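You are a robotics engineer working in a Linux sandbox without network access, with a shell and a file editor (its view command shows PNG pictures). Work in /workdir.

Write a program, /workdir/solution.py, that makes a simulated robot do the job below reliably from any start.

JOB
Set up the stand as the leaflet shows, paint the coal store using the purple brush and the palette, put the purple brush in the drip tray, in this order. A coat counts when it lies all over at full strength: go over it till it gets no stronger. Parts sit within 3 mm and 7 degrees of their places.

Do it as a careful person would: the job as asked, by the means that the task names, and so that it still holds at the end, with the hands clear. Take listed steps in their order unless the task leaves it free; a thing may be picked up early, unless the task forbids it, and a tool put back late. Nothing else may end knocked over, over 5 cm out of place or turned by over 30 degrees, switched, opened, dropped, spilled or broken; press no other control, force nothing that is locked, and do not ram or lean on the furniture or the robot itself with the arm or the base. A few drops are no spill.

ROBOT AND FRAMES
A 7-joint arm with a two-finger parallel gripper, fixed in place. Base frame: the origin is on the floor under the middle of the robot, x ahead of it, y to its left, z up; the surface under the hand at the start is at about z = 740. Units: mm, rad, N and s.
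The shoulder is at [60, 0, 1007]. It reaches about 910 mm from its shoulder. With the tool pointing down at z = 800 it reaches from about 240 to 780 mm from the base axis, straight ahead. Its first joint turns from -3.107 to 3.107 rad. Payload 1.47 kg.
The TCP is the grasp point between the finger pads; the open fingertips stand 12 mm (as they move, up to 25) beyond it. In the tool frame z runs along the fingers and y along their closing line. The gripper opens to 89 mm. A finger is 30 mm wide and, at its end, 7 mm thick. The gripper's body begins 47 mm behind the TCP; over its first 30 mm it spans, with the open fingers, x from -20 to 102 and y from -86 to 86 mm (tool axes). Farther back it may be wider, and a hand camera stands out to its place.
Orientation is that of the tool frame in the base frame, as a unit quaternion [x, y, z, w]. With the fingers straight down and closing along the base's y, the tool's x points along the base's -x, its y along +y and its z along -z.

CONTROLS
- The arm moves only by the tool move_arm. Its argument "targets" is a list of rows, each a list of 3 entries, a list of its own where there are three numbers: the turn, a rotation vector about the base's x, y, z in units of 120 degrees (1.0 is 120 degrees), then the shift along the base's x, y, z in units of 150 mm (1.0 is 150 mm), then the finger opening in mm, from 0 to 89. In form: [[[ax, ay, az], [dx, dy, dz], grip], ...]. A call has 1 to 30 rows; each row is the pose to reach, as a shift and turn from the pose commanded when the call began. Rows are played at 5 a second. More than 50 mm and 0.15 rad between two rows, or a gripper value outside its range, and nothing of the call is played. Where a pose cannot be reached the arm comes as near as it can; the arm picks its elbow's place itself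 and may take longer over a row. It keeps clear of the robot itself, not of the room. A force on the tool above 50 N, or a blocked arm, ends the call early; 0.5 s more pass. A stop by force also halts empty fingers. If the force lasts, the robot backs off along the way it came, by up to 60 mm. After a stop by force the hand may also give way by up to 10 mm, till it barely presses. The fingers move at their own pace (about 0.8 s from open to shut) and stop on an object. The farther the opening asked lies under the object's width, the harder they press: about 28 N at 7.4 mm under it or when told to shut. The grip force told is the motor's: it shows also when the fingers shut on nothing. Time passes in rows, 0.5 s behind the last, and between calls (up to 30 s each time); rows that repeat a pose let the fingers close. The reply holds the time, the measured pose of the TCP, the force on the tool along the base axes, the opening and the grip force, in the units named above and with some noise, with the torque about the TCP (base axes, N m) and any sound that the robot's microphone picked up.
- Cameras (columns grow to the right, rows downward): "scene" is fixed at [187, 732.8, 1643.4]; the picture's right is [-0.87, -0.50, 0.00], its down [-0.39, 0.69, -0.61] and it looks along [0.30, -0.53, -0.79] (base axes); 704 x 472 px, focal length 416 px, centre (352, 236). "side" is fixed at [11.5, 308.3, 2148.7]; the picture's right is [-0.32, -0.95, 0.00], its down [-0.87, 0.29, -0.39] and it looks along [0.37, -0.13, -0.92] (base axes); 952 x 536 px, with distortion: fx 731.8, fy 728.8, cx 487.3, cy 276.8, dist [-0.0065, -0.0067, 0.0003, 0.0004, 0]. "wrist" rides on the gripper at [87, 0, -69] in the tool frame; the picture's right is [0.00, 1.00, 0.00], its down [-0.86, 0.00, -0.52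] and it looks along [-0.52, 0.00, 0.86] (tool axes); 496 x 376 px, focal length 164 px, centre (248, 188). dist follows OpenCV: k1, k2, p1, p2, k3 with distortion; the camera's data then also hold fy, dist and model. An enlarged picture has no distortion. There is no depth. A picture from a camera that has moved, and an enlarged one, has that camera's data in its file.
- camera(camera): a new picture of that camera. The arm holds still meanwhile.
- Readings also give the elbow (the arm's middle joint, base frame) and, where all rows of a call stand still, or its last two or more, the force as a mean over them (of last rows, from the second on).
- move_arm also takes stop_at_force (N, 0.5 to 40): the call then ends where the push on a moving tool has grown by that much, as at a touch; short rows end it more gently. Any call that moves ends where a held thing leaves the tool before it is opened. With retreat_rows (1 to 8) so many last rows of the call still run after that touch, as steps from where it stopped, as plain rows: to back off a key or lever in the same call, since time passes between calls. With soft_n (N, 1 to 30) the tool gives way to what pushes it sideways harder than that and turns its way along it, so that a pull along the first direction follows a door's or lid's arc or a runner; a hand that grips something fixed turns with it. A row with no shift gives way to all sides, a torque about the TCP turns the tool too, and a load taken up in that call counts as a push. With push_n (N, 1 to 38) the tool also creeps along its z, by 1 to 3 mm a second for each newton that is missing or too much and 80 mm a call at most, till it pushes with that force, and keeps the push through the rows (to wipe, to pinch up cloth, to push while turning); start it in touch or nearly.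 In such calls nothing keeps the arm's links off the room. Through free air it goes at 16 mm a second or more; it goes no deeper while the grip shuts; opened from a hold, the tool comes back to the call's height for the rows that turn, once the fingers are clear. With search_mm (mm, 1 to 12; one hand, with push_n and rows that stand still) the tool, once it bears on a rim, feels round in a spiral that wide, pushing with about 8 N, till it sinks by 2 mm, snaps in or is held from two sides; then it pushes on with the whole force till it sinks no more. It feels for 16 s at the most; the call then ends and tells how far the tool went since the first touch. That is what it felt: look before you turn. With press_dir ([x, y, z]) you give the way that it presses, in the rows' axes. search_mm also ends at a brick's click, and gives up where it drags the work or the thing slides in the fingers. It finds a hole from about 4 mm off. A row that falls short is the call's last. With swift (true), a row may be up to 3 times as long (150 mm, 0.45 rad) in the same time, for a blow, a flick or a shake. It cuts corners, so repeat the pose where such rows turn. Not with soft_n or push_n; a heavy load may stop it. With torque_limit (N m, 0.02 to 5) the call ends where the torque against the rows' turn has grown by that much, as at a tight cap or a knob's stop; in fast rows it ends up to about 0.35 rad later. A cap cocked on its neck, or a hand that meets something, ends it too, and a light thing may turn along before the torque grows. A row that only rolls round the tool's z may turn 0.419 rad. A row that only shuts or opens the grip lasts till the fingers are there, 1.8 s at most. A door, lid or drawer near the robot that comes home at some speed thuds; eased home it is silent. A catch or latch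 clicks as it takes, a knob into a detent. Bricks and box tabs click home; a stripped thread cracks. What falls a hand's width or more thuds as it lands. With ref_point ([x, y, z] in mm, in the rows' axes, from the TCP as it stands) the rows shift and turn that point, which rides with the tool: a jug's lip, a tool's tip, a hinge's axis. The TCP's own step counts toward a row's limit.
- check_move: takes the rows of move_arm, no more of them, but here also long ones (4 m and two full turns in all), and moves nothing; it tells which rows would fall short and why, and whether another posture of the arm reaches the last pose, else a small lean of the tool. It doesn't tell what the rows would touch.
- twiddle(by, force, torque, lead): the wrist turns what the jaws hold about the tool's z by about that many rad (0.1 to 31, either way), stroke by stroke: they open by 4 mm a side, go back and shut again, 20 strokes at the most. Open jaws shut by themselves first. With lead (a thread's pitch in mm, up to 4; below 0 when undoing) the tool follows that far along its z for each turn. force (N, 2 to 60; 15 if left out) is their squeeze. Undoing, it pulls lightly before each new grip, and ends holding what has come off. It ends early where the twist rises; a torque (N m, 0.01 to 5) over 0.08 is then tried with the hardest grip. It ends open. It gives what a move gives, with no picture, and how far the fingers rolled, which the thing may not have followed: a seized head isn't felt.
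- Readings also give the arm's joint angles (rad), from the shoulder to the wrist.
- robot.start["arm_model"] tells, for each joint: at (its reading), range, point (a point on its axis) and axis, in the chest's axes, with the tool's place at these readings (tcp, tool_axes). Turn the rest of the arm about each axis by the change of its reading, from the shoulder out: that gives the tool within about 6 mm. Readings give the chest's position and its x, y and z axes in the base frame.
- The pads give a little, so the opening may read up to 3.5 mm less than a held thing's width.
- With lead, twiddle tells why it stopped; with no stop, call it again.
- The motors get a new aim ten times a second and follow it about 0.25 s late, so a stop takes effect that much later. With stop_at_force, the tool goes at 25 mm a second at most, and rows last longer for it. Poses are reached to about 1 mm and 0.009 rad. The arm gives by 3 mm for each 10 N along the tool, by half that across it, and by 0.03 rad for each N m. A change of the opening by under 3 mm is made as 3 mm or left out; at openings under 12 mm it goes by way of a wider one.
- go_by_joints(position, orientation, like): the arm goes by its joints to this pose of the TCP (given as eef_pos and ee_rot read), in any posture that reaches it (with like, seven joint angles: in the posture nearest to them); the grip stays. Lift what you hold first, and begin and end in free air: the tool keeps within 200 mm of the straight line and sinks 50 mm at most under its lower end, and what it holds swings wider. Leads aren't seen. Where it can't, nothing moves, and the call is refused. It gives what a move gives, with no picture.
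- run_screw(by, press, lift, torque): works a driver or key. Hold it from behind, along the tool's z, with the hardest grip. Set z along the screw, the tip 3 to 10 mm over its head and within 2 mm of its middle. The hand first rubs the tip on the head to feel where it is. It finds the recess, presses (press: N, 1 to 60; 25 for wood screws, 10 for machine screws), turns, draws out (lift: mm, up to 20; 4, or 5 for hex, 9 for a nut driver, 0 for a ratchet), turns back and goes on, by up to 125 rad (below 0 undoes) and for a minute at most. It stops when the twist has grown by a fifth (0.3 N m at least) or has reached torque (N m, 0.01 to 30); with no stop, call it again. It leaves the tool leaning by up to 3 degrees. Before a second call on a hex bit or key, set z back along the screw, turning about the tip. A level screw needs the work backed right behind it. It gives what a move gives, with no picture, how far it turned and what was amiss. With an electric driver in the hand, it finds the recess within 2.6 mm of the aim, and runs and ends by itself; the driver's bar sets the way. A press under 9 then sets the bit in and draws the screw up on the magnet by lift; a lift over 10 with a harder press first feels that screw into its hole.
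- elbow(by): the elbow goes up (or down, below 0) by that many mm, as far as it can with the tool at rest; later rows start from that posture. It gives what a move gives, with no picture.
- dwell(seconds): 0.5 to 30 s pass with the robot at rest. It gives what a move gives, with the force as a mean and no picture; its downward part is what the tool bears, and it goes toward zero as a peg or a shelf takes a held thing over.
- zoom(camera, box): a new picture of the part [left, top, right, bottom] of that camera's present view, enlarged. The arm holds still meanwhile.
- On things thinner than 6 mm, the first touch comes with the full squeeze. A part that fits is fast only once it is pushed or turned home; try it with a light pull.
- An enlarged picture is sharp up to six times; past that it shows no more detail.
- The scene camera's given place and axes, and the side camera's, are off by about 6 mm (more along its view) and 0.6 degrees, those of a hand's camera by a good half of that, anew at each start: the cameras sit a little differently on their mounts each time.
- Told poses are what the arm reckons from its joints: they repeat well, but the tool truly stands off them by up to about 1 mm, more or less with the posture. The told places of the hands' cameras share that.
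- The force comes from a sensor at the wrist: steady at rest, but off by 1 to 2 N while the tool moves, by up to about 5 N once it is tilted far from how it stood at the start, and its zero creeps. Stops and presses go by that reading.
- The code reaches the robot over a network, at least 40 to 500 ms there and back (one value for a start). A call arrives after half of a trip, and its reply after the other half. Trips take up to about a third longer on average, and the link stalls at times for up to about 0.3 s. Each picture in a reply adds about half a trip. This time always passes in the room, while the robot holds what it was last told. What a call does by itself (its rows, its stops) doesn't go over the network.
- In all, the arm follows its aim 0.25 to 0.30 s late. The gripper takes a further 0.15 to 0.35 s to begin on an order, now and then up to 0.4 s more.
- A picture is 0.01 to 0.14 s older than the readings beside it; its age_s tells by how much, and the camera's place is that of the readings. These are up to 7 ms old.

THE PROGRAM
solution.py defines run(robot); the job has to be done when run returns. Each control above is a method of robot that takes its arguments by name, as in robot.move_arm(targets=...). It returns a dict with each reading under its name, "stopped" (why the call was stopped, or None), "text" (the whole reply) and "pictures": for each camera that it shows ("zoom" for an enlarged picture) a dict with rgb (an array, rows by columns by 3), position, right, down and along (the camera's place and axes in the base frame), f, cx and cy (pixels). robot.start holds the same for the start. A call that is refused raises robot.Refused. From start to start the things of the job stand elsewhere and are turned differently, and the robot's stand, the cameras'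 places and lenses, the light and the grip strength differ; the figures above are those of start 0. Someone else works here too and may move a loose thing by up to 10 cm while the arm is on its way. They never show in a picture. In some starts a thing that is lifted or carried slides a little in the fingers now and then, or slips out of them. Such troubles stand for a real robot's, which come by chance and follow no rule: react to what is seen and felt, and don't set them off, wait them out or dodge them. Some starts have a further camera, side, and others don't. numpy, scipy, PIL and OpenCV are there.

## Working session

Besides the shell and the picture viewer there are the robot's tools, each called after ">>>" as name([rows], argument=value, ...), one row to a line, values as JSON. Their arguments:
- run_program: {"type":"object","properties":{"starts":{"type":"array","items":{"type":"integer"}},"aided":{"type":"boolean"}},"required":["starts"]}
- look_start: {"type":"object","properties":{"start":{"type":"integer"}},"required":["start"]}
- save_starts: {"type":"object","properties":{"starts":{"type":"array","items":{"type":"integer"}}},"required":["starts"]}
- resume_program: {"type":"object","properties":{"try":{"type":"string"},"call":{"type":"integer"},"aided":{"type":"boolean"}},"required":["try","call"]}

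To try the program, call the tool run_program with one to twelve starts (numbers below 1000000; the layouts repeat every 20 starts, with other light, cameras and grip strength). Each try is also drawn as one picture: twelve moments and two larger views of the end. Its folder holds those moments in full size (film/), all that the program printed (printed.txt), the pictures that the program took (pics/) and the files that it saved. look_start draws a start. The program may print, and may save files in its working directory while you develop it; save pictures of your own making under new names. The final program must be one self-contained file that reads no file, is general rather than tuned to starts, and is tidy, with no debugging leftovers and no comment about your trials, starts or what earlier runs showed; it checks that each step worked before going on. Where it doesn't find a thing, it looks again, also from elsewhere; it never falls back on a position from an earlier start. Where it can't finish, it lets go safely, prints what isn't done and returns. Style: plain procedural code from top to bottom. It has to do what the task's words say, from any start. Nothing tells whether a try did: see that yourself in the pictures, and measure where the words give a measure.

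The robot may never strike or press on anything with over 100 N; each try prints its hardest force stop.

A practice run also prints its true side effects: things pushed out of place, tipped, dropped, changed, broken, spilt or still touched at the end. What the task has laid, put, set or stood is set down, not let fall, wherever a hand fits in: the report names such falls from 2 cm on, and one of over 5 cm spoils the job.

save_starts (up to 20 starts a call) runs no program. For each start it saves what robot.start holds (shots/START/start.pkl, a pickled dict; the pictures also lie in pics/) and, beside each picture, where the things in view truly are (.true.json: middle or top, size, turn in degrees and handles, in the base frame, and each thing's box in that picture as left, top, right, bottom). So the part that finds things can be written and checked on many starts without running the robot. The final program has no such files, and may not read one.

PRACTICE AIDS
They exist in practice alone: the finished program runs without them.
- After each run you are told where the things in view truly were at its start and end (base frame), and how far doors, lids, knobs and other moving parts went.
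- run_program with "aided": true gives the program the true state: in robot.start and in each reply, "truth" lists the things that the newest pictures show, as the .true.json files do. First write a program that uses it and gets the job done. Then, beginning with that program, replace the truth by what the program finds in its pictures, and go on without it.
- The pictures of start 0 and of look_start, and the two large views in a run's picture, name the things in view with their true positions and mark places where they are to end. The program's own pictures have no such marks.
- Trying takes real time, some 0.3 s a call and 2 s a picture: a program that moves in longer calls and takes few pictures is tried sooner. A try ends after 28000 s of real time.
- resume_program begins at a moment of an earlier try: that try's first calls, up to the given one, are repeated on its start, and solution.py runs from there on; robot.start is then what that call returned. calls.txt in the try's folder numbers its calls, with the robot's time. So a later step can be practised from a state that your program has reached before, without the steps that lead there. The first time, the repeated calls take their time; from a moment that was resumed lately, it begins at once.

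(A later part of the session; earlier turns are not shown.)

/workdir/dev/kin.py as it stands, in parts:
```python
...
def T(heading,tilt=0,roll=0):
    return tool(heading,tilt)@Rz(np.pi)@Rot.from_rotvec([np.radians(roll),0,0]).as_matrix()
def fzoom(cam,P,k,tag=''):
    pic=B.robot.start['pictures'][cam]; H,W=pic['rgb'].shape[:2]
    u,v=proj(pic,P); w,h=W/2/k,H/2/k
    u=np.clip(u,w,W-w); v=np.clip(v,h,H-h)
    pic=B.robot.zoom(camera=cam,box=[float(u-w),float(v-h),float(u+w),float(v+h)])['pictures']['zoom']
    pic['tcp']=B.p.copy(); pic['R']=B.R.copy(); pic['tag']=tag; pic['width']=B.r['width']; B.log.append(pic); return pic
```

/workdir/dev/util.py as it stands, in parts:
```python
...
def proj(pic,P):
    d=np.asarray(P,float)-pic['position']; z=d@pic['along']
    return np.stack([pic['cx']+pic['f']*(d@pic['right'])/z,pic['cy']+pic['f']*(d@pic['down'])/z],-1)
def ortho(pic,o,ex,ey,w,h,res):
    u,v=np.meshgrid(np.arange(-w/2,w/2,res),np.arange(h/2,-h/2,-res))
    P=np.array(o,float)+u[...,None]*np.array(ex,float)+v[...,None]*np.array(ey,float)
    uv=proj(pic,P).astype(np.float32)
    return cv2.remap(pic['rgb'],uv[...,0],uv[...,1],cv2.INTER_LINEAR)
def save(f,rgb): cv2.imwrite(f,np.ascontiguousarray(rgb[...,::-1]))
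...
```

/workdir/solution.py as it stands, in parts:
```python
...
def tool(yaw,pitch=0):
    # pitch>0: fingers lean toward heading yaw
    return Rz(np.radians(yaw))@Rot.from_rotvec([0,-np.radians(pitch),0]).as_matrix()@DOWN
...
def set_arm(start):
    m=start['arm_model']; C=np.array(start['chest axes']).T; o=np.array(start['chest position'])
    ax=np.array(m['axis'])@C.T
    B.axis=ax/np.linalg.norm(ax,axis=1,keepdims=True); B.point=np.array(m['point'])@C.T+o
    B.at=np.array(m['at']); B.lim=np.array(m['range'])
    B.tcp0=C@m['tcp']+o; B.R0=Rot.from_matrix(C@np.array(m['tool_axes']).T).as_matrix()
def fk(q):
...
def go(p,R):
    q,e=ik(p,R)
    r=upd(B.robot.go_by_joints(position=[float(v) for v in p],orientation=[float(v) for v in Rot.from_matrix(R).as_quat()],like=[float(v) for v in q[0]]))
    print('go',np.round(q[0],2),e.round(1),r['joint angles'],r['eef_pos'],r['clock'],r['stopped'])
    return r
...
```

```bash
cd /workdir; cat > dev/truthlib.py <<'E'
import json,numpy as np
def things(s):
    out={}
    for c in ['scene','side','wrist']:
        try: t=json.load(open(f'/workdir/shots/{s%20}/pics/000_{c}.true.json'))
        except: continue
        for o in t['things']: out[(o['name'],tuple(o.get('centre',o.get('top'))))]=o
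    return list(out.values())
def stand(s):
    o=[t for t in things(s) if t['name']=='purple brush'][0]
    a=np.radians(-90 if o['yaw']<10 else -45); R=np.array([[np.cos(a),-np.sin(a)],[np.sin(a),np.cos(a)]])
    return np.array(o['centre'][:2])-R@[100,-118],R,np.degrees(a)
E
cat > /tmp/t2.py <<'E'
import sys; sys.path.insert(0,'dev')
from util import *
import truthlib as tl
rows=[]
for s in range(20):
    o,R,a=tl.stand(s); print(s,o,a,'robot at',R.T@(np.array([60,0])-o))
    d=pickle.load(open(f'shots/{s}/start.pkl','rb'))
    im=ortho(d['pictures']['side'],[*(o+R@[0,50]),740],[*R[:,0],0],[*R[:,1],0],1200,750,2.5); cv2.putText(im,str(s),(5,20),0,.7,(0,255,0),2); rows.append(im)
save('/tmp/a.png',np.vstack([np.hstack(rows[i:i+4]) for i in range(0,20,4)]))
D={}
for s in range(20):
    o,R,a=tl.stand(s)
    for t in tl.things(s): D.setdefault(t['name'],[]).append(R.T@(np.array(t.get('centre',t.get('top'))[:2])-o))
for k,v in D.items(): print(k,np.min(v,0),np.max(v,0))
print(np.array([v for k in D if 'brush' not in k for v in D[k] if v[1]>90]).round())
A=pickle.load(open('/tmp/all0.pkl','rb')); Lf=[p for p in A if p['tag']=='leaflet']
def tri(obs):
    M=np.zeros((3,3));b=np.zeros(3)
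    for p,(u,v) in obs:
        d=p['along']+p['right']*(u-p['cx'])/p['f']+p['down']*(v-p['cy'])/p['f']; d/=np.linalg.norm(d); Q=np.eye(3)-np.outer(d,d); M+=Q; b+=Q@p['position']
    X=np.linalg.solve(M,b); return np.array([-(X[1]-265.7),X[0]-592,X[2]-740])
sd=pickle.load(open('shots/0/start.pkl','rb'))['pictures']; sc,si=sd['scene'],sd['side']
print('leaflet', tri([(Lf[0],(235,188)),(Lf[1],(610-496,92)),(Lf[2],(1301-992,136))]), tri([(Lf[0],(377,116)),(Lf[2],(1144-992,145)),(si,(284,273))]),
 tri([(Lf[0],(264,290)),(Lf[1],(535-496,245)),(sc,(226,107)),(si,(434,75))]),tri([(Lf[0],(482,240)),(Lf[1],(742-496,267)),(si,(222,149))]))
print('neighbour',tri([(Lf[2],(1104-992,136)),(si,(216,285))]),tri([(Lf[1],(764-496,272)),(si,(156,155))]))
E
python3 /tmp/t2.py
```

```text
0 [592. 266.] -90.0 robot at [ 266. -532.]
1 [548.73 218.15] -45.0 robot at [-191.33 -499.84]
2 [407.73 359.15] -45.0 robot at [   8.08 -499.84]
3 [477.73 430.15] -45.0 robot at [   8.78 -599.54]
4 [477.73 359.15] -45.0 robot at [ -41.42 -549.34]
5 [583.73 324.15] -45.0 robot at [-141.12 -599.54]
6 [477.73 288.15] -45.0 robot at [ -91.63 -499.13]
7 [442.73 324.15] -45.0 robot at [ -41.42 -499.84]
8 [492. 266.] -90.0 robot at [ 266. -432.]
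9 [492. 266.] -90.0 robot at [ 266. -432.]
10 [492. 266.] -90.0 robot at [ 266. -432.]
11 [492. 366.] -90.0 robot at [ 366. -432.]
12 [492. 266.] -90.0 robot at [ 266. -432.]
13 [513.73 324.15] -45.0 robot at [ -91.63 -550.04]
14 [592. 266.] -90.0 robot at [ 266. -532.]
15 [619.73 359.15] -45.0 robot at [-141.83 -649.74]
16 [442. 416.] -90.0 robot at [ 416. -382.]
17 [492. -34.] -90.0 robot at [ -34. -432.]
18 [442.73 324.15] -45.0 robot at [ -41.42 -499.84]
19 [513.73 324.15] -45.0 robot at [ -91.63 -550.04]
stubby brown paint pot [-357.5 -217. ] [ 36.36 191.71]
stubby red paint pot [-352. -215.] [ 87. 172.]
stubby cream paint pot [-339.11 -214.87] [-17.38 112.  ]
stubby grey paint pot [-349.   -189.42] [-175.06  230.6 ]
thimble cup [ -76.07 -231.14] [394.86  92.  ]
brush washing beaker [-353.26 -222.  ] [-105.    156.36]
dabbing sponge [-365.28 -208.51] [  8. 142.]
wooden painting handle [ -22.33 -218.  ] [313. 142.]
model cradle [198.99 -48.  ] [324.15 166.96]
coal store [ 184.85 -200.02] [318.5 210. ]
palette [ 188. -179.] [325.    34.74]
red round brush [-106.48 -160.43] [-105.06 -117.29]
purple brush [ 100. -118.] [ 100. -118.]
drip tray [  75. -202.] [ 160.1  -169.62]
[[  36.  107.]
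 [-201.  192.]
 [-153.  106.]
 [-266.  143.]
 [ -90.  120.]
 [  52.  115.]
 [-229.  172.]
 [  87.  116.]
 [-231.  104.]
 [-176.  112.]
 [ -17.  110.]
 [-184.  111.]
 [-194.  156.]
 [-175.  231.]
 [ 310.   92.]
 [-275.  132.]
 [-262.  122.]
 [-210.   96.]
 [-184.  142.]
 [   8.  110.]
 [ -22.   95.]
 [  55.  100.]
 [  -2.  113.]
 [  71.  142.]
 [ 300.  142.]
 [   4.  104.]
 [  44.   97.]
 [  57.  108.]
 [ 242.  167.]
 [ 294.  192.]
 [ 185.   94.]
 [ 221.  199.]
 [ 259.  107.]
 [ 283.  210.]
 [ 236.  123.]
 [ 284.  159.]
 [ 198.  162.]
 [ 308.  117.]
 [ 195.  103.]]
leaflet [168.04 163.85  17.52] [-247.11  133.34   17.93] [154.21 315.06 267.27] [-261.58  288.44  263.66]
neighbour [-389.81  166.78   -2.99] [-381.99  313.48  262.93]
```

View /tmp/a.png

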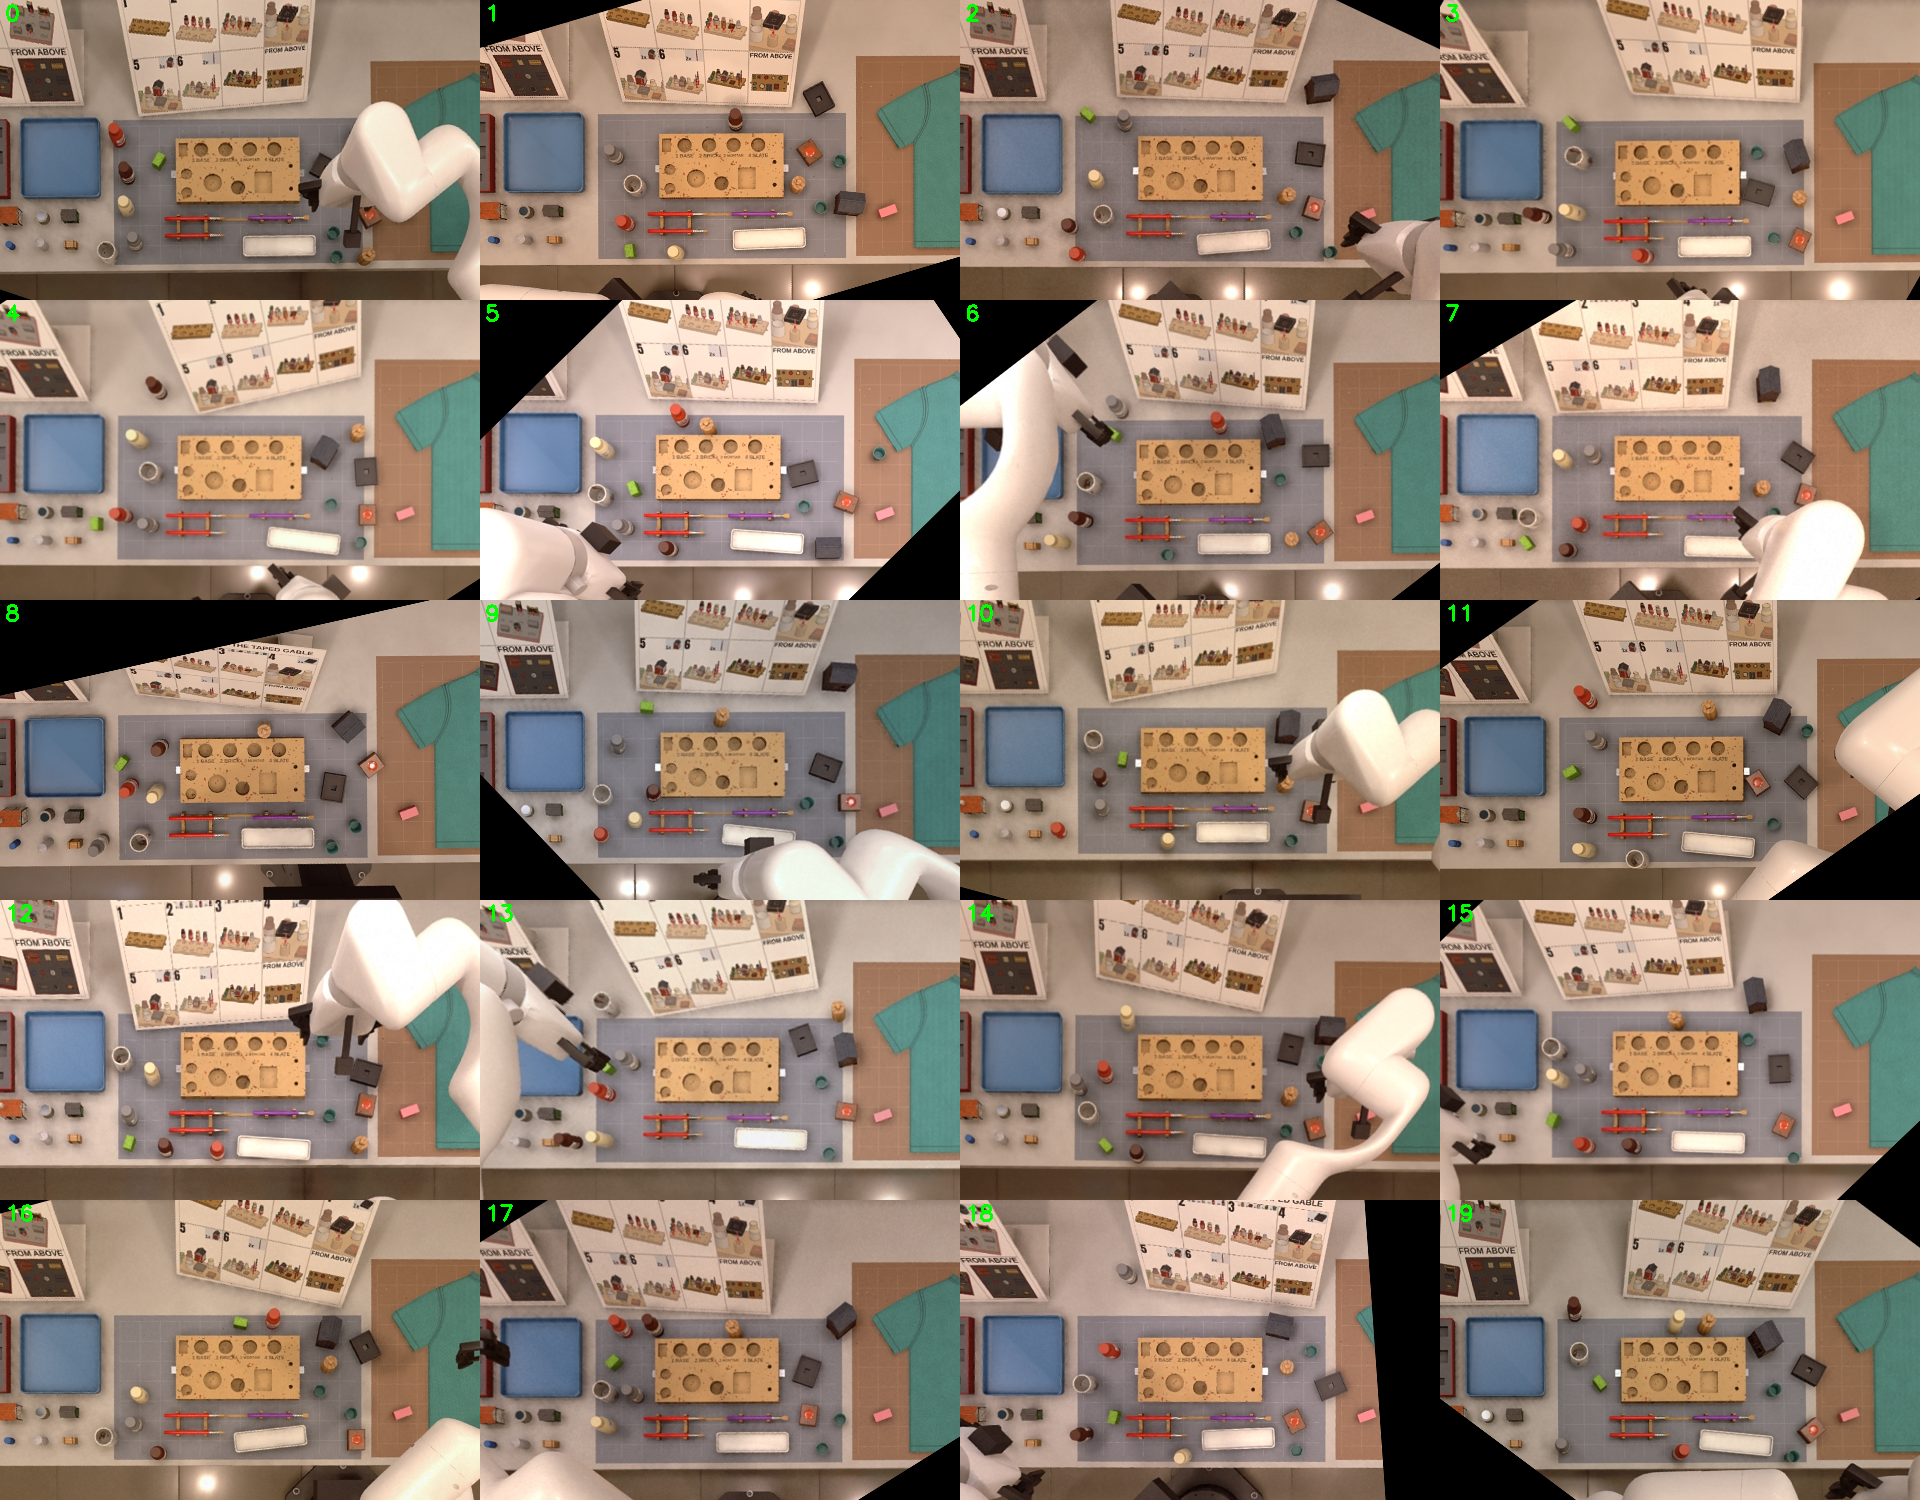

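```bash
cd /workdir; cat > dev/p1_base.py <<'E'
"""Set up the painting stand, paint the coal store's taped gable, lay the brush in the drip tray.

Poses are 4x4 matrices; lengths are in mm and angles in degrees (joint angles in rad).
The stand's frame has its origin on the table under the stand's middle, with x to the
right and y to the back as the leaflet draws it.
"""
from itertools import product
from types import SimpleNamespace

import cv2
import numpy as np
from scipy.optimize import least_squares
from scipy.spatial import ConvexHull
from scipy.spatial.transform import Rotation

S = SimpleNamespace()  # what is known about the robot and the room


class Trouble(Exception):
    """A step did not work."""


# ---------------------------------------------------------------- geometry

inv = np.linalg.inv
norm = np.linalg.norm


def pose(x=0, y=0, z=0, rx=0, ry=0, rz=0):
    """A shift and a turn, the turn given as a rotation vector."""
    T = np.eye(4)
    T[:3, :3] = Rotation.from_rotvec([rx, ry, rz], degrees=True).as_matrix()
    T[:3, 3] = x, y, z
    return T


def apply(T, points):
    return np.asarray(points, float) @ np.swapaxes(T[..., :3, :3], -1, -2) + T[..., None, :3, 3] \
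        if T.ndim > 2 else np.asarray(points, float) @ T[:3, :3].T + T[:3, 3]


def turn_of(T):
    return Rotation.from_matrix(T[..., :3, :3]).as_rotvec(degrees=True)


def bearing(v):
    return np.degrees(np.arctan2(v[1], v[0]))


def raised(T, dz):
    return pose(z=dz) @ T


def hand(heading, tilt=0):
    """Fingers down, the camera's side towards heading, then leaning that way by tilt."""
    return pose(rz=heading) @ pose(ry=-tilt) @ pose(rx=180)


def ring(r, z, x=0, y=0, n=48):
    a = np.arange(n) * 2 * np.pi / n
    return np.c_[x + r * np.cos(a), y + r * np.sin(a), np.full(n, z)]


def oblong(w, d, z, x=0, y=0):
    return np.array([[x + i * w / 2, y + j * d / 2, z] for i, j in ((-1, -1), (1, -1), (1, 1), (-1, 1))])


def block(w, d, z0, z1, x=0, y=0):
    return np.vstack([oblong(w, d, z0, x, y), oblong(w, d, z1, x, y)])


def turned(*profile, n=48):
    return np.vstack([ring(r, z, n=n) for r, z in profile])


def make_shape(solids, marks=(), step=2.5):
    """Convex solids, with closed lines marked on their tops, as points along their edges.

    An edge row holds: point, direction, the two faces' normals, 0 smooth / 1 sharp / 2 mark.
    """
    planes, edges = [], []
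    for corners in solids:
        hull = ConvexHull(corners)
        planes.append(np.unique(hull.equations.round(4), axis=0))
        for i, others in enumerate(hull.neighbors):
            for k, j in enumerate(others):
                n1, n2 = hull.equations[[i, j], :3]
                if i < j and n1 @ n2 < 0.9999:
                    edges.append((*corners[np.delete(hull.simplices[i], k)], n1, n2, n1 @ n2 < 0.78))
    for line in marks:
        edges += [(a, b, (0, 0, 1), (0, 0, 1), 2) for a, b in zip(line, np.roll(line, -1, 0))]
    rows = []
    for a, b, n1, n2, kind in edges:
        n = max(1, round(norm(b - a) / step))
        rows += [np.r_[a + (b - a) * (i + 0.5) / n, (b - a) / norm(b - a), n1, n2, kind] for i in range(n)]
    return SimpleNamespace(solids=solids, planes=planes, edges=np.array(rows))


# ---------------------------------------------------------------- the things' shapes

TABLE_Z = 740
STAND_TOP = 22
STAND = make_shape(
    [block(304, 156, 0, STAND_TOP)],
    [ring(r, STAND_TOP, x, y, n) for r, x, y, n in (
        (17.4, -90, 50, 32), (17.4, -30, 50, 32), (17.4, 30, 50, 32), (17.4, 90, 50, 32),
        (13.4, -126, -10, 28), (13.4, -126, -56, 28), (22.4, -62, -32, 40), (17.3, 0, -44, 32),
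        (4.7, 130, 8, 16), (4.7, 130, -48, 16))]
    + [oblong(21.2, 33.2, STAND_TOP, -134, 50), oblong(43.1, 53.1, STAND_TOP, 62, -32)], step=4)
POT = make_shape([turned((17, 0), (17, 44), (16, 48), (13, 52)), turned((13, 52), (13, 69), (12.2, 70))])
CUP = make_shape([turned((12, 0), (14.8, 26))], [ring(13.4, 26)])
BEAKER = make_shape([turned((21.9, 0), (22, 48))], [ring(19, 48)])
SPONGE = make_shape([block(20, 32, 0, 29)])
HANDLE = make_shape([turned((17, 0), (17, 45), (16, 48.3)), block(12, 12, 48.3, 55.8)], step=1.5)
PALETTE = make_shape([block(42, 52, 0, 16)], [ring(12.9, 18)])
CRADLE = make_shape([block(54, 68, 0, 14)], [oblong(47.4, 61.4, 14), oblong(13, 13, 10)])
STORE = make_shape([block(46, 58, 0, 7), block(44, 57, 7, 50),
                    np.vstack([oblong(49, 60, 50.3), oblong(0.2, 60, 67.4)])])
TRAY = make_shape([block(180, 50, 10, 12)], step=4)
LEAFLET = make_shape([apply(pose(z=16, rx=59), block(416, 292, -3, 0, y=146))], step=8)
# A brush runs along its z, from the handle's end at -75 to the tip at 75.
BRUSH = make_shape([turned((3.2, -75), (4.25, -73.7), (4.4, -45), (4.95, -5), (4.2, 36.5), n=32),
                    turned((3.8, 36.5), (3.3, 61), n=32)])


# ---------------------------------------------------------------- the arm

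def read(reply):
    S.reply = reply
    S.tool = pose(*reply["eef_pos"], *Rotation.from_quat(reply["ee_rot"]).as_rotvec(degrees=True))
    S.joints = np.array(reply["joint angles"])
    S.width = reply["width"]
    return reply


def learn_arm(start):
    model = start["arm_model"]
    axes, origin = np.array(start["chest axes"]).T, np.array(start["chest position"])
    S.axes = np.array(model["axis"]) @ axes.T
    S.axes /= norm(S.axes, axis=1, keepdims=True)
    S.pivots = np.array(model["point"]) @ axes.T + origin
    S.rest_joints, S.limits = np.array(model["at"]), np.array(model["range"])
    turn = Rotation.from_matrix(axes @ np.array(model["tool_axes"]).T).as_rotvec(degrees=True)
    S.rest_tool = pose(*axes @ model["tcp"] + origin, *turn)


def forward(q):
    """Tool poses, joint axes and joint places for rows of joint angles."""
    T = np.tile(np.eye(4), (len(q), 1, 1))
    axes, pivots = [], []
    for j in range(7):
        axes.append(T[:, :3, :3] @ S.axes[j])
        pivots.append(T[:, :3, :3] @ S.pivots[j] + T[:, :3, 3])
        T[:, :3, :3] = T[:, :3, :3] @ Rotation.from_rotvec(np.outer(q[:, j] - S.rest_joints[j], S.axes[j])).as_matrix()
        T[:, :3, 3] = pivots[-1] - T[:, :3, :3] @ S.pivots[j]
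    return T @ S.rest_tool, np.stack(axes, 1), np.stack(pivots, 1)


def inverse(goals, near=None):
    """Elbow-up joint angles for tool poses, and whether each is reached with room to spare."""
    goals = np.reshape(goals, (-1, 4, 4))
    if near is None:
        q = np.tile([0, 0.2, 0, 2.1, 0, 0.85, 0], (len(goals), 1))
        q[:, 0] = bearing_from_shoulder(goals[:, :3, 3].T) * np.pi / 180
        D = inv(forward(q)[0]) @ goals
        q[:, 6] = np.arctan2(D[:, 1, 0] - D[:, 0, 1], D[:, 0, 0] + D[:, 1, 1])
    else:
        q = np.broadcast_to(near, (len(goals), 7))
    low, high = S.limits[:, 0] + [.1, .1, .1, .55, .1, .1, .2], S.limits[:, 1] - [.1, .1, .1, .08, .1, .1, .2]
    for i in range(24):
        T, axes, pivots = forward(q)
        error = np.c_[(goals - T)[:, :3, 3] / 300, np.radians(turn_of(goals @ inv(T)))]
        J = np.concatenate([np.cross(axes, T[:, None, :3, 3] - pivots) / 300, axes], 2)
        wish = -q * [0, 0, 0.4, 0, 0.03, 0, 0] * (i < 18)
        rest = error - np.einsum("nj,njk->nk", wish, J)
        step = wish + (J @ np.linalg.solve(J.swapaxes(1, 2) @ J + 1e-3 * np.eye(6), rest[..., None]))[..., 0]
        q = np.clip(q + step / np.maximum(1, abs(step).max(1, keepdims=True) / 0.4), low, high)
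    return q, norm(error, axis=1) < 0.003


def bearing_from_shoulder(p):
    return bearing([p[0] - S.pivots[0, 0], p[1] - S.pivots[0, 1]])


def play(rows, **options):
    """Play rows of (turn, shift) with the present finger opening."""
    targets = [[(np.asarray(turn) / 120).tolist(), (np.asarray(shift) / 150).tolist(), float(S.grip)]
               for turn, shift in rows]
    return read(S.robot.move_arm(targets=targets, **options))["stopped"]


def move(goal, step=30, **options):
    """Go straight to a pose; return why the move was stopped, if it was."""
    shift, turn = (goal - S.tool)[:3, 3], turn_of(goal @ inv(S.tool))
    if norm(turn) < 0.5:
        turn = 0 * turn
    n = int(np.clip(np.ceil(max(norm(shift) / step, norm(turn) / 6)), 1, 29))
    return play([(turn * min(i, n) / n, shift * min(i, n) / n) for i in range(1, n + 2)], **options)


def fingers(opening):
    S.grip = np.clip(opening, 0, 89)
    play([(np.zeros(3), np.zeros(3))] * 3)


def swing(goal, q):
    """Go to a pose by the joints."""
    try:
        stopped = read(S.robot.go_by_joints(position=goal[:3, 3].tolist(), like=q.tolist(),
                                            orientation=Rotation.from_matrix(goal[:3, :3]).as_quat().tolist()))["stopped"]
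    except S.robot.Refused as refusal:
        raise Trouble(f"the arm cannot go there ({refusal})")
    read(S.robot.dwell(seconds=0.5))
    if stopped:
        raise Trouble(stopped)


def tip_reach(opening):
    """How far the fingertips stand beyond the TCP: the fingers swing on 55 mm links."""
    return np.sqrt(55 ** 2 - (opening / 2 - 9) ** 2) - 30


def gripper_solids(opening):
    """The fingers and the gripper's body in the tool's frame."""
    profile = (0, 0), (7, 0), (12.5, -18), (18, -42), (32, -64), (0, -64)
    return [np.array([[x, side * (opening / 2 + y), tip_reach(opening) + z] for y, z in profile for x in (-15.5, 15.5)])
            for side in (-1, 1)] + [block(42, 130, -150, -46)]


# ---------------------------------------------------------------- pictures

NOMINAL_CAMERA = pose(86.6, 0, -69.3) @ pose(ry=-31.08) @ pose(rz=90)


def picture(raw, mount=None):
    """A picture with its camera's pose; mount is given for the camera on the hand."""
    frame = np.eye(4)
    frame[:3] = np.c_[raw["right"], raw["down"], raw["along"], raw["position"]]
    pic = SimpleNamespace(rgb=raw["rgb"], f=raw["f"], centre=np.array([raw["cx"], raw["cy"]]) - 0.5,
                          frame=frame, blockers=[])
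    if mount is not None:
        pic.tool = frame @ inv(NOMINAL_CAMERA)
        pic.tool[:3, 3] = S.tool[:3, 3]
        pic.frame = pic.tool @ mount
        pic.blockers = [ConvexHull(apply(pic.tool, solid)).equations for solid in gripper_solids(S.width)]
    return pic


def zoom(u, v, times):
    w, h = 248 / times, 188 / times
    u, v = float(np.clip(u, w, 496 - w)), float(np.clip(v, h, 376 - h))
    return picture(S.robot.zoom(camera="wrist", box=[u - w, v - h, u + w, v + h])["pictures"]["zoom"], S.mount)


def photo(points, margin=10):
    """The largest picture from the hand that shows these points with a margin around them."""
    local = apply(inv(S.tool @ S.mount), np.reshape(points, (-1, 3)))
    local = np.vstack([local + [margin, margin, 0], local - [margin, margin, 0]])
    uv = np.clip(164 * local[:, :2] / np.maximum(local[:, 2:], 10) + [248, 188], 0, [496, 376])
    times = np.clip(min([496, 376] / (np.ptp(uv, axis=0) + 1)), 1, 6)
    return zoom(*(uv.min(0) + uv.max(0)) / 2, times)


def project(pic, points):
    local = (points - pic.frame[:3, 3]) @ pic.frame[:3, :3]
    return pic.f * local[..., :2] / np.maximum(local[..., 2:], 1e-3) + pic.centre


def sample(image, uv):
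    uv = np.clip(uv, -9, 9999).astype(np.float32)
    return cv2.remap(image, uv[..., 0], uv[..., 1], cv2.INTER_LINEAR)


def in_view(pic, uv, border=3):
    return ((uv > border) & (uv < np.array(pic.rgb.shape[1::-1]) - 1 - border)).all(-1)


def hidden(points, eye, solids, grow):
    """Which points have one of the convex solids, grown by so much, between them and the eye."""
    result = np.zeros(len(points), bool)
    for planes in solids:
        a = points @ planes[:, :3].T + planes[:, 3] - grow
        b = eye @ planes[:, :3].T + planes[:, 3] - grow
        t = a / (a - b + 1e-9)
        enter, leave = np.where(a > 0, np.where(b > 0, 9, t), 0), np.where((a <= 0) & (b > 0), t, 1)
        result |= enter.max(1) < leave.min(1)
    return result


def placed_planes(shape, T):
    return [planes @ inv(T) for planes in shape.planes]


def seen_edges(shape, T, pic, blockers=()):
    """The edge points that a picture should show, their pixels and the edges' normals there."""
    eye = apply(inv(T), pic.frame[:3, 3])
    E = shape.edges
    faces = [((eye - E[:, :3]) * E[:, k:k + 3]).sum(1) > 0 for k in (6, 9)]
    E = E[np.where(E[:, 12] > 0, faces[0] | faces[1], faces[0] != faces[1])]
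    E = E[(E[:, 12] == 2) | ~hidden(E[:, :3], eye, shape.planes, -0.15)]
    points = apply(T, E[:, :3])
    uv = project(pic, points)
    along = project(pic, apply(T, E[:, :3] + E[:, 3:6])) - uv
    keep = in_view(pic, uv) & ~hidden(points, pic.frame[:3, 3], [*pic.blockers, *blockers], 1.0)
    along = along[keep] / (norm(along[keep], axis=1, keepdims=True) + 1e-9)
    return points[keep], uv[keep], along[:, ::-1] * [-1, 1]


def edge_field(rgb, blur):
    """Edge direction (as the doubled angle), of length near 1 on a clear edge and 0 elsewhere."""
    image = cv2.GaussianBlur(rgb.astype(np.float32), (0, 0), 0.8)
    gx, gy = cv2.Scharr(image, -1, 1, 0) / 32, cv2.Scharr(image, -1, 0, 1) / 32
    xx, yy, xy = (gx * gx).sum(2), (gy * gy).sum(2), (gx * gy).sum(2)
    field = np.dstack([xx - yy, 2 * xy]) / (xx + yy + 12)[..., None]
    return cv2.GaussianBlur(field, (0, 0), blur) if blur else field


def doubled(normals):
    return np.c_[normals[:, 0] ** 2 - normals[:, 1] ** 2, 2 * normals[:, 0] * normals[:, 1]]


def edge_offsets(pic, uv, normals, reach):
    """How far along each normal the strongest edge lies, in pixels, and a weight for it."""
    steps = np.arange(-reach - 1, reach + 1.1, 0.5)
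    line = uv[:, None] + steps[:, None] * normals[:, None]
    light = cv2.GaussianBlur((pic.rgb.astype(np.float32) / 255) ** 2.2, (0, 0), 0.7)
    profile = sum(sample(light, line + k * normals[:, None, ::-1] * [1, -1]) for k in (-1.5, 0, 1.5)) / 3
    slope = norm(profile[:, 2:] - profile[:, :-2], axis=2) * 116 / (profile.mean((1, 2))[:, None] + 0.003) ** 0.55
    k, i = slope[:, 1:-1].argmax(1) + 1, np.arange(len(uv))
    a, b, c = slope[i, k - 1], slope[i, k], slope[i, k + 1]
    offsets = steps[k + 1] + np.clip(0.25 * (a - c) / np.minimum(a - 2 * b + c, -1e-6), -0.25, 0.25)
    return offsets, np.clip((b - 1.5) / 4, 0, 1) * (b >= a) * (b >= c) * in_view(pic, uv, reach + 2)


def fit(shape, T, pics, spread, about=None, blockers=(), search=True):
    """Lay a shape's edges on the pictures' edges.

    The pose may change by about spread (three shifts, three turns) in the frame about.
    Returns the pose and the share of the edges that are really there.
    """
    about = T if about is None else about
    basis = np.diag(spread)[np.flatnonzero(spread)].astype(float)
    local = inv(about) @ T

    def posed(x):
        return about @ pose(*x @ basis) @ local

    def views(x):
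        for pic in pics:
            points, uv, normals = seen_edges(shape, posed(x), pic, blockers)
            if len(points) > 5:
                nudges = [posed(x + 0.01 * e) @ inv(posed(x)) for e in np.eye(len(x))]
                yield pic, uv, normals, np.stack([(project(pic, apply(N, points)) - uv) / 0.01 for N in nudges])

    x = np.zeros(len(basis))
    if search:
        rng = np.random.default_rng(0)
        tries = rng.uniform(-1, 1, (3000, len(x)))
        data = [(edge_field(pic.rgb, 1.5), uv[::k], doubled(normals[::k]), J[:, ::k])
                for pic, uv, normals, J in views(x) for k in [len(uv) // 130 + 1]]
        for jitter in (0.1, 0.04, 0.015, 0):
            score = sum(np.einsum("tnk,nk->t", sample(field, uv + np.tensordot(tries, J, 1)), directions)
                        for field, uv, directions, J in data) / max(1, sum(len(d[1]) for d in data))
            best = tries[np.argsort(0.015 * (tries ** 2).sum(1) - score)[:25]]
            tries = np.vstack([best, np.repeat(best, 30, 0) + rng.normal(0, jitter, (750, len(x)))])
        x = best[0]
    for reach in (4, 3, 2, 2):
        data = [(*edge_offsets(pic, uv, normals, reach), np.einsum("dnk,nk->nd", J, normals))
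                for pic, uv, normals, J in views(x)]
        if not data:
            return T, 0.0
        offsets, weights, J = map(np.concatenate, zip(*data))
        dx = np.zeros(len(x))
        for _ in range(5):
            w = weights / (1 + ((offsets - J @ dx) / (0.3 * reach)) ** 2)
            dx = np.linalg.solve(J.T * w @ J + 6 * np.eye(len(x)), J.T * w @ offsets - 6 * x)
        x = x + dx
    return posed(x), float(np.mean(weights * (abs(offsets - J @ dx) < 1.2)))


def plan_view(pic, frame, xs, ys, z):
    """A picture as seen from straight above at height z of a frame, and where it is valid."""
    points = apply(frame, np.dstack([*np.meshgrid(xs, ys), np.full((len(ys), len(xs)), z)]))
    uv = project(pic, points)
    if not hasattr(pic, "clear"):
        pic.clear = np.zeros(pic.rgb.shape[:2], np.uint8)
        pic.clear[3:-3, 3:-3] = 1
        if pic.blockers:
            v, u = np.mgrid[:pic.rgb.shape[0]:4, :pic.rgb.shape[1]:4]
            rays = np.c_[(np.c_[u.ravel(), v.ravel()] - pic.centre) / pic.f, np.ones(u.size)]
            free = ~hidden(apply(pic.frame, 400 * rays), pic.frame[:3, 3], pic.blockers, 3)
            pic.clear &= cv2.resize(free.reshape(u.shape).astype(np.uint8), pic.clear.shape[::-1])
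    return sample(pic.rgb, uv), cv2.erode(sample(pic.clear, uv), np.ones((5, 5))) > 0


def log_colour(rgb):
    """Brightness, redness and blueness, as logarithms."""
    r, g, b = np.moveaxis(np.log(np.asarray(rgb, np.float32) + 4), -1, 0)
    return np.stack([(r + g + b) / 3, r - g, b - g], -1)

E
cat > dev/p2_stand.py <<'E'

# ---------------------------------------------------------------- finding the stand

def overhead(target, height, sideways=0, tilts=(10, 20, 30, 40, 0)):
    """A reachable pose and posture with the hand's camera over a point, or as near as it gets."""
    heading = bearing_from_shoulder(target)
    out = pose(rz=heading)[:3, 0]
    goals = []
    for back, tilt in product((0, -40, 40, -80, 80, 130, 180, 240, 300), tilts):
        T = pose(rz=heading) @ pose(ry=-tilt) @ hand(sideways)
        T[:3, 3] = target + [0, 0, height] - back * out - (T @ NOMINAL_CAMERA)[:3, 3]
        goals.append(T)
    q, ok = inverse(goals)
    if not ok.any():
        raise Trouble("no pose to look from")
    return goals[ok.argmax()], q[ok.argmax()]


def stand_guesses(pics):
    """Places where something of the stand's colour and size lies, the likeliest first."""
    xs = np.arange(-1000, 1000, 5.0)
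    guesses = []
    for pic in pics:
        image, valid = plan_view(pic, pose(z=TABLE_Z), xs, xs, STAND_TOP)
        colour = log_colour(image)
        colour -= np.median(colour[valid], axis=0)
        wood = (valid & (colour[..., 2] < -0.16) & (colour[..., 1] > -0.03) & (colour[..., 0] > -0.3)).astype(np.float32)
        for yaw in range(0, 180, 5):
            kernel = np.zeros((81, 81), np.float32)
            for w, d, value in ((350, 200, -1.0), (304, 156, 1.0)):
                cv2.fillConvexPoly(kernel, np.int32(apply(pose(rz=yaw), oblong(w, d, 0))[:, :2] / 5 + 40.5), value)
            _, score, _, (i, j) = cv2.minMaxLoc(cv2.filter2D(wood, -1, kernel) / (kernel > 0).sum())
            guesses.append((score, xs[i], xs[j], yaw))
    distinct = []
    for score, x, y, yaw in sorted(guesses, reverse=True):
        if score > 0.25 and all(norm(T[:2, 3] - [x, y]) > 80 for T in distinct):
            distinct.append(pose(x, y, TABLE_Z, rz=yaw))
    return distinct[:3]


def find_stand():
    pics = [picture(raw, S.mount if name == "wrist" else None) for name, raw in S.robot.start["pictures"].items()]
    for heading in (None, 0, 50, -50, 100, -100):
        if heading is not None:
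            swing(*overhead(apply(pose(rz=heading), [550, 0, TABLE_Z]), 460))
            pics = [zoom(248, 188, 1)]
        for guess in stand_guesses(pics):
            swing(*overhead(guess[:3, 3], 420))
            pic = photo(apply(guess, STAND.solids[0]), 70)
            guess = min(stand_guesses([pic]) or [guess], key=lambda T: norm((T - guess)[:3, 3]))
            fits = [fit(STAND, guess @ pose(rz=yaw), [pic], (18, 18, 4, 0, 0, 7)) for yaw in (0, 180)]
            S.stand, share = max(fits, key=lambda found: found[1])
            note("stand", [round(f[1], 2) for f in fits], S.stand[:3, 3], bearing(S.stand[:, 0]))
            if share > 0.6:
                return
    raise Trouble("the stand was not found")


def calibrate():
    """Find how the camera really sits on the hand, from views of the stand all round."""
    pics, poses = [], []
    for sideways, tilt, x in ((-140, 10, 0), (-70, -20, 60), (0, 25, 0), (70, -20, -60), (140, 10, 0)):
        goal, q = overhead(apply(S.stand, [x, -70, 0]), 330, sideways, (tilt, tilt + 10, tilt + 20, tilt + 30))
        swing(goal, q)
        pic = photo(apply(S.stand, STAND.solids[0]), 15)
        T, share = fit(STAND, S.stand, [pic], (12, 12, 6, 0, 0, 2))
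        note("calibration view", share, T[:3, 3])
        if share > 0.5:
            pics.append(pic)
            poses.append(T)
    if len(pics) < 3:
        raise Trouble("the stand cannot be seen well enough")
    for reach in (3, 2):
        marks = []
        for pic, T in zip(pics, poses):
            points, uv, normals = seen_edges(STAND, T, pic)
            offsets, weights = edge_offsets(pic, uv, normals, reach)
            marks.append((apply(inv(T), points), uv + offsets[:, None] * normals, normals * weights[:, None]))

        def misfit(x):
            stand = S.stand @ pose(*x[6:9], rz=x[9])
            rows = [[(stand[2, 3] - TABLE_Z) * 2]]
            for pic, (points, uv, normals) in zip(pics, marks):
                pic.frame = pic.tool @ S.mount @ pose(*x[:6])
                rows.append(((project(pic, apply(stand, points)) - uv) * normals).sum(1))
            return np.concatenate(rows)

        x = least_squares(misfit, np.zeros(10), loss="soft_l1", f_scale=0.4).x
        note("calibration", x, np.median(abs(misfit(x))))
        misfit(x)
        S.mount, S.stand = S.mount @ pose(*x[:6]), S.stand @ pose(*x[6:9], rz=x[9])
        poses = [S.stand] * len(pics)
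    note("mount", S.mount[:3, 3], turn_of(inv(NOMINAL_CAMERA) @ S.mount), "stand", S.stand[:3, 3], bearing(S.stand[:, 0]))
    return pics


def survey(spots):
    """Pictures of the table from high over several spots of the stand's frame."""
    pics = []
    for x, y in spots:
        swing(*overhead(apply(S.stand, [x, y, 0]), 420))
        pics += [zoom(u, v, 2.1) for u in (140, 356) for v in (60, 200)]
    return pics

E
cat > dev/hook.py <<'E'

import pickle, time
np.set_printoptions(precision=2, suppress=True, linewidth=200)
def note(*a):
    print(f"[{S.reply.get('clock')}]", *[round(float(v), 2) if isinstance(v, (float, np.floating)) else v for v in a], flush=True)
E
cat dev/p1_base.py dev/p2_stand.py dev/hook.py > solution.py; cat >> solution.py <<'E'
def run(robot):
    S.robot=robot; S.mount=NOMINAL_CAMERA; read(robot.start); learn_arm(robot.start); S.grip=89
    find_stand(); cal=calibrate()
    pics=survey([(-300,-120),(-200,60),(-70,-130),(70,60),(200,-120),(300,40)])
    swing(*overhead(apply(S.stand,[0,-150,0]),420,0,(50,40,30)))
    lf=photo(apply(S.stand,[[-260,150,20],[260,150,20],[0,310,270]]),10)
    for p in cal+pics: p.__dict__.pop('clear',None)
    pickle.dump(dict(cal=cal,pics=pics,leaflet=lf,stand=S.stand,mount=S.mount),open('survey.pkl','wb'))
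E
```

```text
(no output)
```

>>> run_program(starts=[0,1])

```text
start 0: the program ran to its end; ended at 53 s after 57 calls; force stops 0; side effects: none; picture: runs/009_start0/film.png
truly, at the start (base frame, mm): stubby brown paint pot middle [581.0, 538.0, 775.0], turned 29.0 degrees; stubby red paint pot middle [674.0, 560.0, 775.0], turned 60.0 degrees; stubby cream paint pot middle [500.0, 540.0, 775.0], turned 64.0 degrees; stubby grey paint pot middle [415.0, 519.0, 775.0], turned -157.0 degrees; thimble cup middle [434.0, 32.0, 753.0], turned -80.0 degrees; thimble cup middle [375.0, 25.0, 753.0], turned 15.0 degrees; brush washing beaker middle [389.0, 586.0, 764.0], turned -92.0 degrees; dabbing sponge middle [617.0, 459.0, 755.0], turned -121.0 degrees; wooden painting handle middle [374.0, -47.0, 768.0], turned -36.0 degrees; model cradle middle [597.0, 45.0, 747.0], turned 151.0 degrees; coal store middle [668.0, -45.0, 774.0], turned 0.0 degrees; palette middle [480.0, -59.0, 749.0], turned -62.0 degrees; red round brush middle [432.0, 372.0, 756.0], turned 1.0 degrees; red round brush middle [474.0, 372.0, 756.0], turned 1.0 degrees; purple brush middle [474.0, 166.0, 756.0], turned 1.0 degrees; drip tray top [407.0, 164.0, 744.0], turned -90.0 degrees
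truly, at the end (base frame, mm): stubby brown paint pot middle [581.0, 538.0, 775.0], turned 29.0 degrees; stubby red paint pot middle [674.0, 560.0, 775.0], turned 60.0 degrees; stubby cream paint pot middle [500.0, 540.0, 775.0], turned 64.0 degrees; stubby grey paint pot middle [415.0, 519.0, 775.0], turned -157.0 degrees; thimble cup middle [434.0, 32.0, 753.0], turned -80.0 degrees; thimble cup middle [375.0, 25.0, 753.0], turned 15.0 degrees; brush washing beaker middle [389.0, 586.0, 764.0], turned -92.0 degrees; dabbing sponge middle [617.0, 459.0, 755.0], turned -121.0 degrees; wooden painting handle middle [374.0, -47.0, 768.0], turned -36.0 degrees; model cradle middle [597.0, 45.0, 747.0], turned 151.0 degrees; coal store middle [668.0, -45.0, 774.0], turned 0.0 degrees; palette middle [480.0, -59.0, 749.0], turned -62.0 degrees; red round brush middle [432.0, 372.0, 756.0], turned 1.0 degrees; red round brush middle [474.0, 372.0, 756.0], turned 1.0 degrees; purple brush middle [474.0, 166.0, 756.0], turned 1.0 degrees; drip tray top [407.0, 164.0, 744.0], turned -90.0 degrees
[7.1] stand [0.53, 0.99] [591.32 266.5  738.97] -89.77
[13.7] calibration view 1.0 [592.43 264.69 738.8 ]
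[17.8] calibration view 0.97 [592.23 266.48 737.83]
[21.4] calibration view 0.99 [591.58 266.99 739.36]
[24.9] calibration view 0.99 [589.63 266.37 739.53]
[28.3] calibration view 1.0 [590.75 264.69 738.67]
[28.3] calibration [ 1.75  1.97  0.22  0.21 -0.15  0.1   0.82  0.02  0.57 -0.17] 0.1
[28.3] calibration [-0.    0.01 -0.    0.    0.   -0.   -0.   -0.    0.01  0.  ] 0.1
[28.3] mount [ 84.8    1.75 -70.14] [ 0.21 -0.15  0.1 ] stand [591.34 265.69 739.55] -89.93

start 1: the program ran to its end; ended at 57 s after 57 calls; force stops 0; side effects: none; picture: runs/009_start1/film.png
truly, at the start (base frame, mm): stubby brown paint pot middle [650.0, 268.0, 775.0], turned -124.0 degrees; stubby red paint pot middle [284.0, 281.0, 775.0], turned 112.0 degrees; stubby cream paint pot middle [319.0, 144.0, 775.0], turned -90.0 degrees; stubby grey paint pot middle [384.0, 419.0, 775.0], turned -91.0 degrees; thimble cup middle [647.0, -29.0, 753.0], turned -117.0 degrees; thimble cup middle [761.0, 19.0, 753.0], turned -8.0 degrees; brush washing beaker middle [365.0, 330.0, 764.0], turned 171.0 degrees; dabbing sponge middle [243.0, 229.0, 755.0], turned -38.0 degrees; wooden painting handle middle [645.0, 51.0, 768.0], turned 129.0 degrees; model cradle middle [838.0, 165.0, 747.0], turned 163.0 degrees; coal store middle [700.0, -71.0, 774.0], turned -141.0 degrees; palette middle [728.0, 88.0, 749.0], turned 170.0 degrees; red round brush middle [361.0, 180.0, 756.0], turned 46.0 degrees; red round brush middle [390.0, 209.0, 756.0], turned 46.0 degrees; purple brush middle [536.0, 64.0, 756.0], turned 46.0 degrees; drip tray top [506.0, 8.0, 744.0], turned -43.0 degrees
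truly, at the end (base frame, mm): stubby brown paint pot middle [650.0, 268.0, 775.0], turned -124.0 degrees; stubby red paint pot middle [284.0, 281.0, 775.0], turned 112.0 degrees; stubby cream paint pot middle [319.0, 144.0, 775.0], turned -90.0 degrees; stubby grey paint pot middle [384.0, 419.0, 775.0], turned -91.0 degrees; thimble cup middle [647.0, -29.0, 753.0], turned -117.0 degrees; thimble cup middle [761.0, 19.0, 753.0], turned -8.0 degrees; brush washing beaker middle [365.0, 330.0, 764.0], turned 171.0 degrees; dabbing sponge middle [243.0, 229.0, 755.0], turned -38.0 degrees; wooden painting handle middle [645.0, 51.0, 768.0], turned 129.0 degrees; model cradle middle [838.0, 165.0, 747.0], turned 163.0 degrees; coal store middle [700.0, -71.0, 774.0], turned -141.0 degrees; palette middle [728.0, 88.0, 749.0], turned 170.0 degrees; red round brush middle [361.0, 180.0, 756.0], turned 46.0 degrees; red round brush middle [390.0, 209.0, 756.0], turned 46.0 degrees; purple brush middle [536.0, 64.0, 756.0], turned 46.0 degrees; drip tray top [506.0, 8.0, 744.0], turned -43.0 degrees
[6.7] stand [0.5, 0.99] [547.74 216.24 736.91] -45.08
[12.7] calibration view 1.0 [550.4  219.24 737.26]
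[16.1] calibration view 1.0 [546.78 218.01 738.15]
[19.8] calibration view 0.99 [548.54 216.48 736.6 ]
[23.5] calibration view 0.99 [549.28 214.26 736.39]
[26.9] calibration view 0.99 [551.75 217.11 736.99]
[26.9] calibration [-1.39 -0.27 -3.6   0.    0.17  0.01  0.41  1.58  3.    0.06] 0.1
[26.9] calibration [ 0.01  0.01  0.01  0.   -0.   -0.   -0.   -0.    0.01  0.  ] 0.1
[26.9] mount [ 88.68  -1.38 -72.24] [0.   0.17 0.01] stand [549.14 217.07 739.92] -45.01
```

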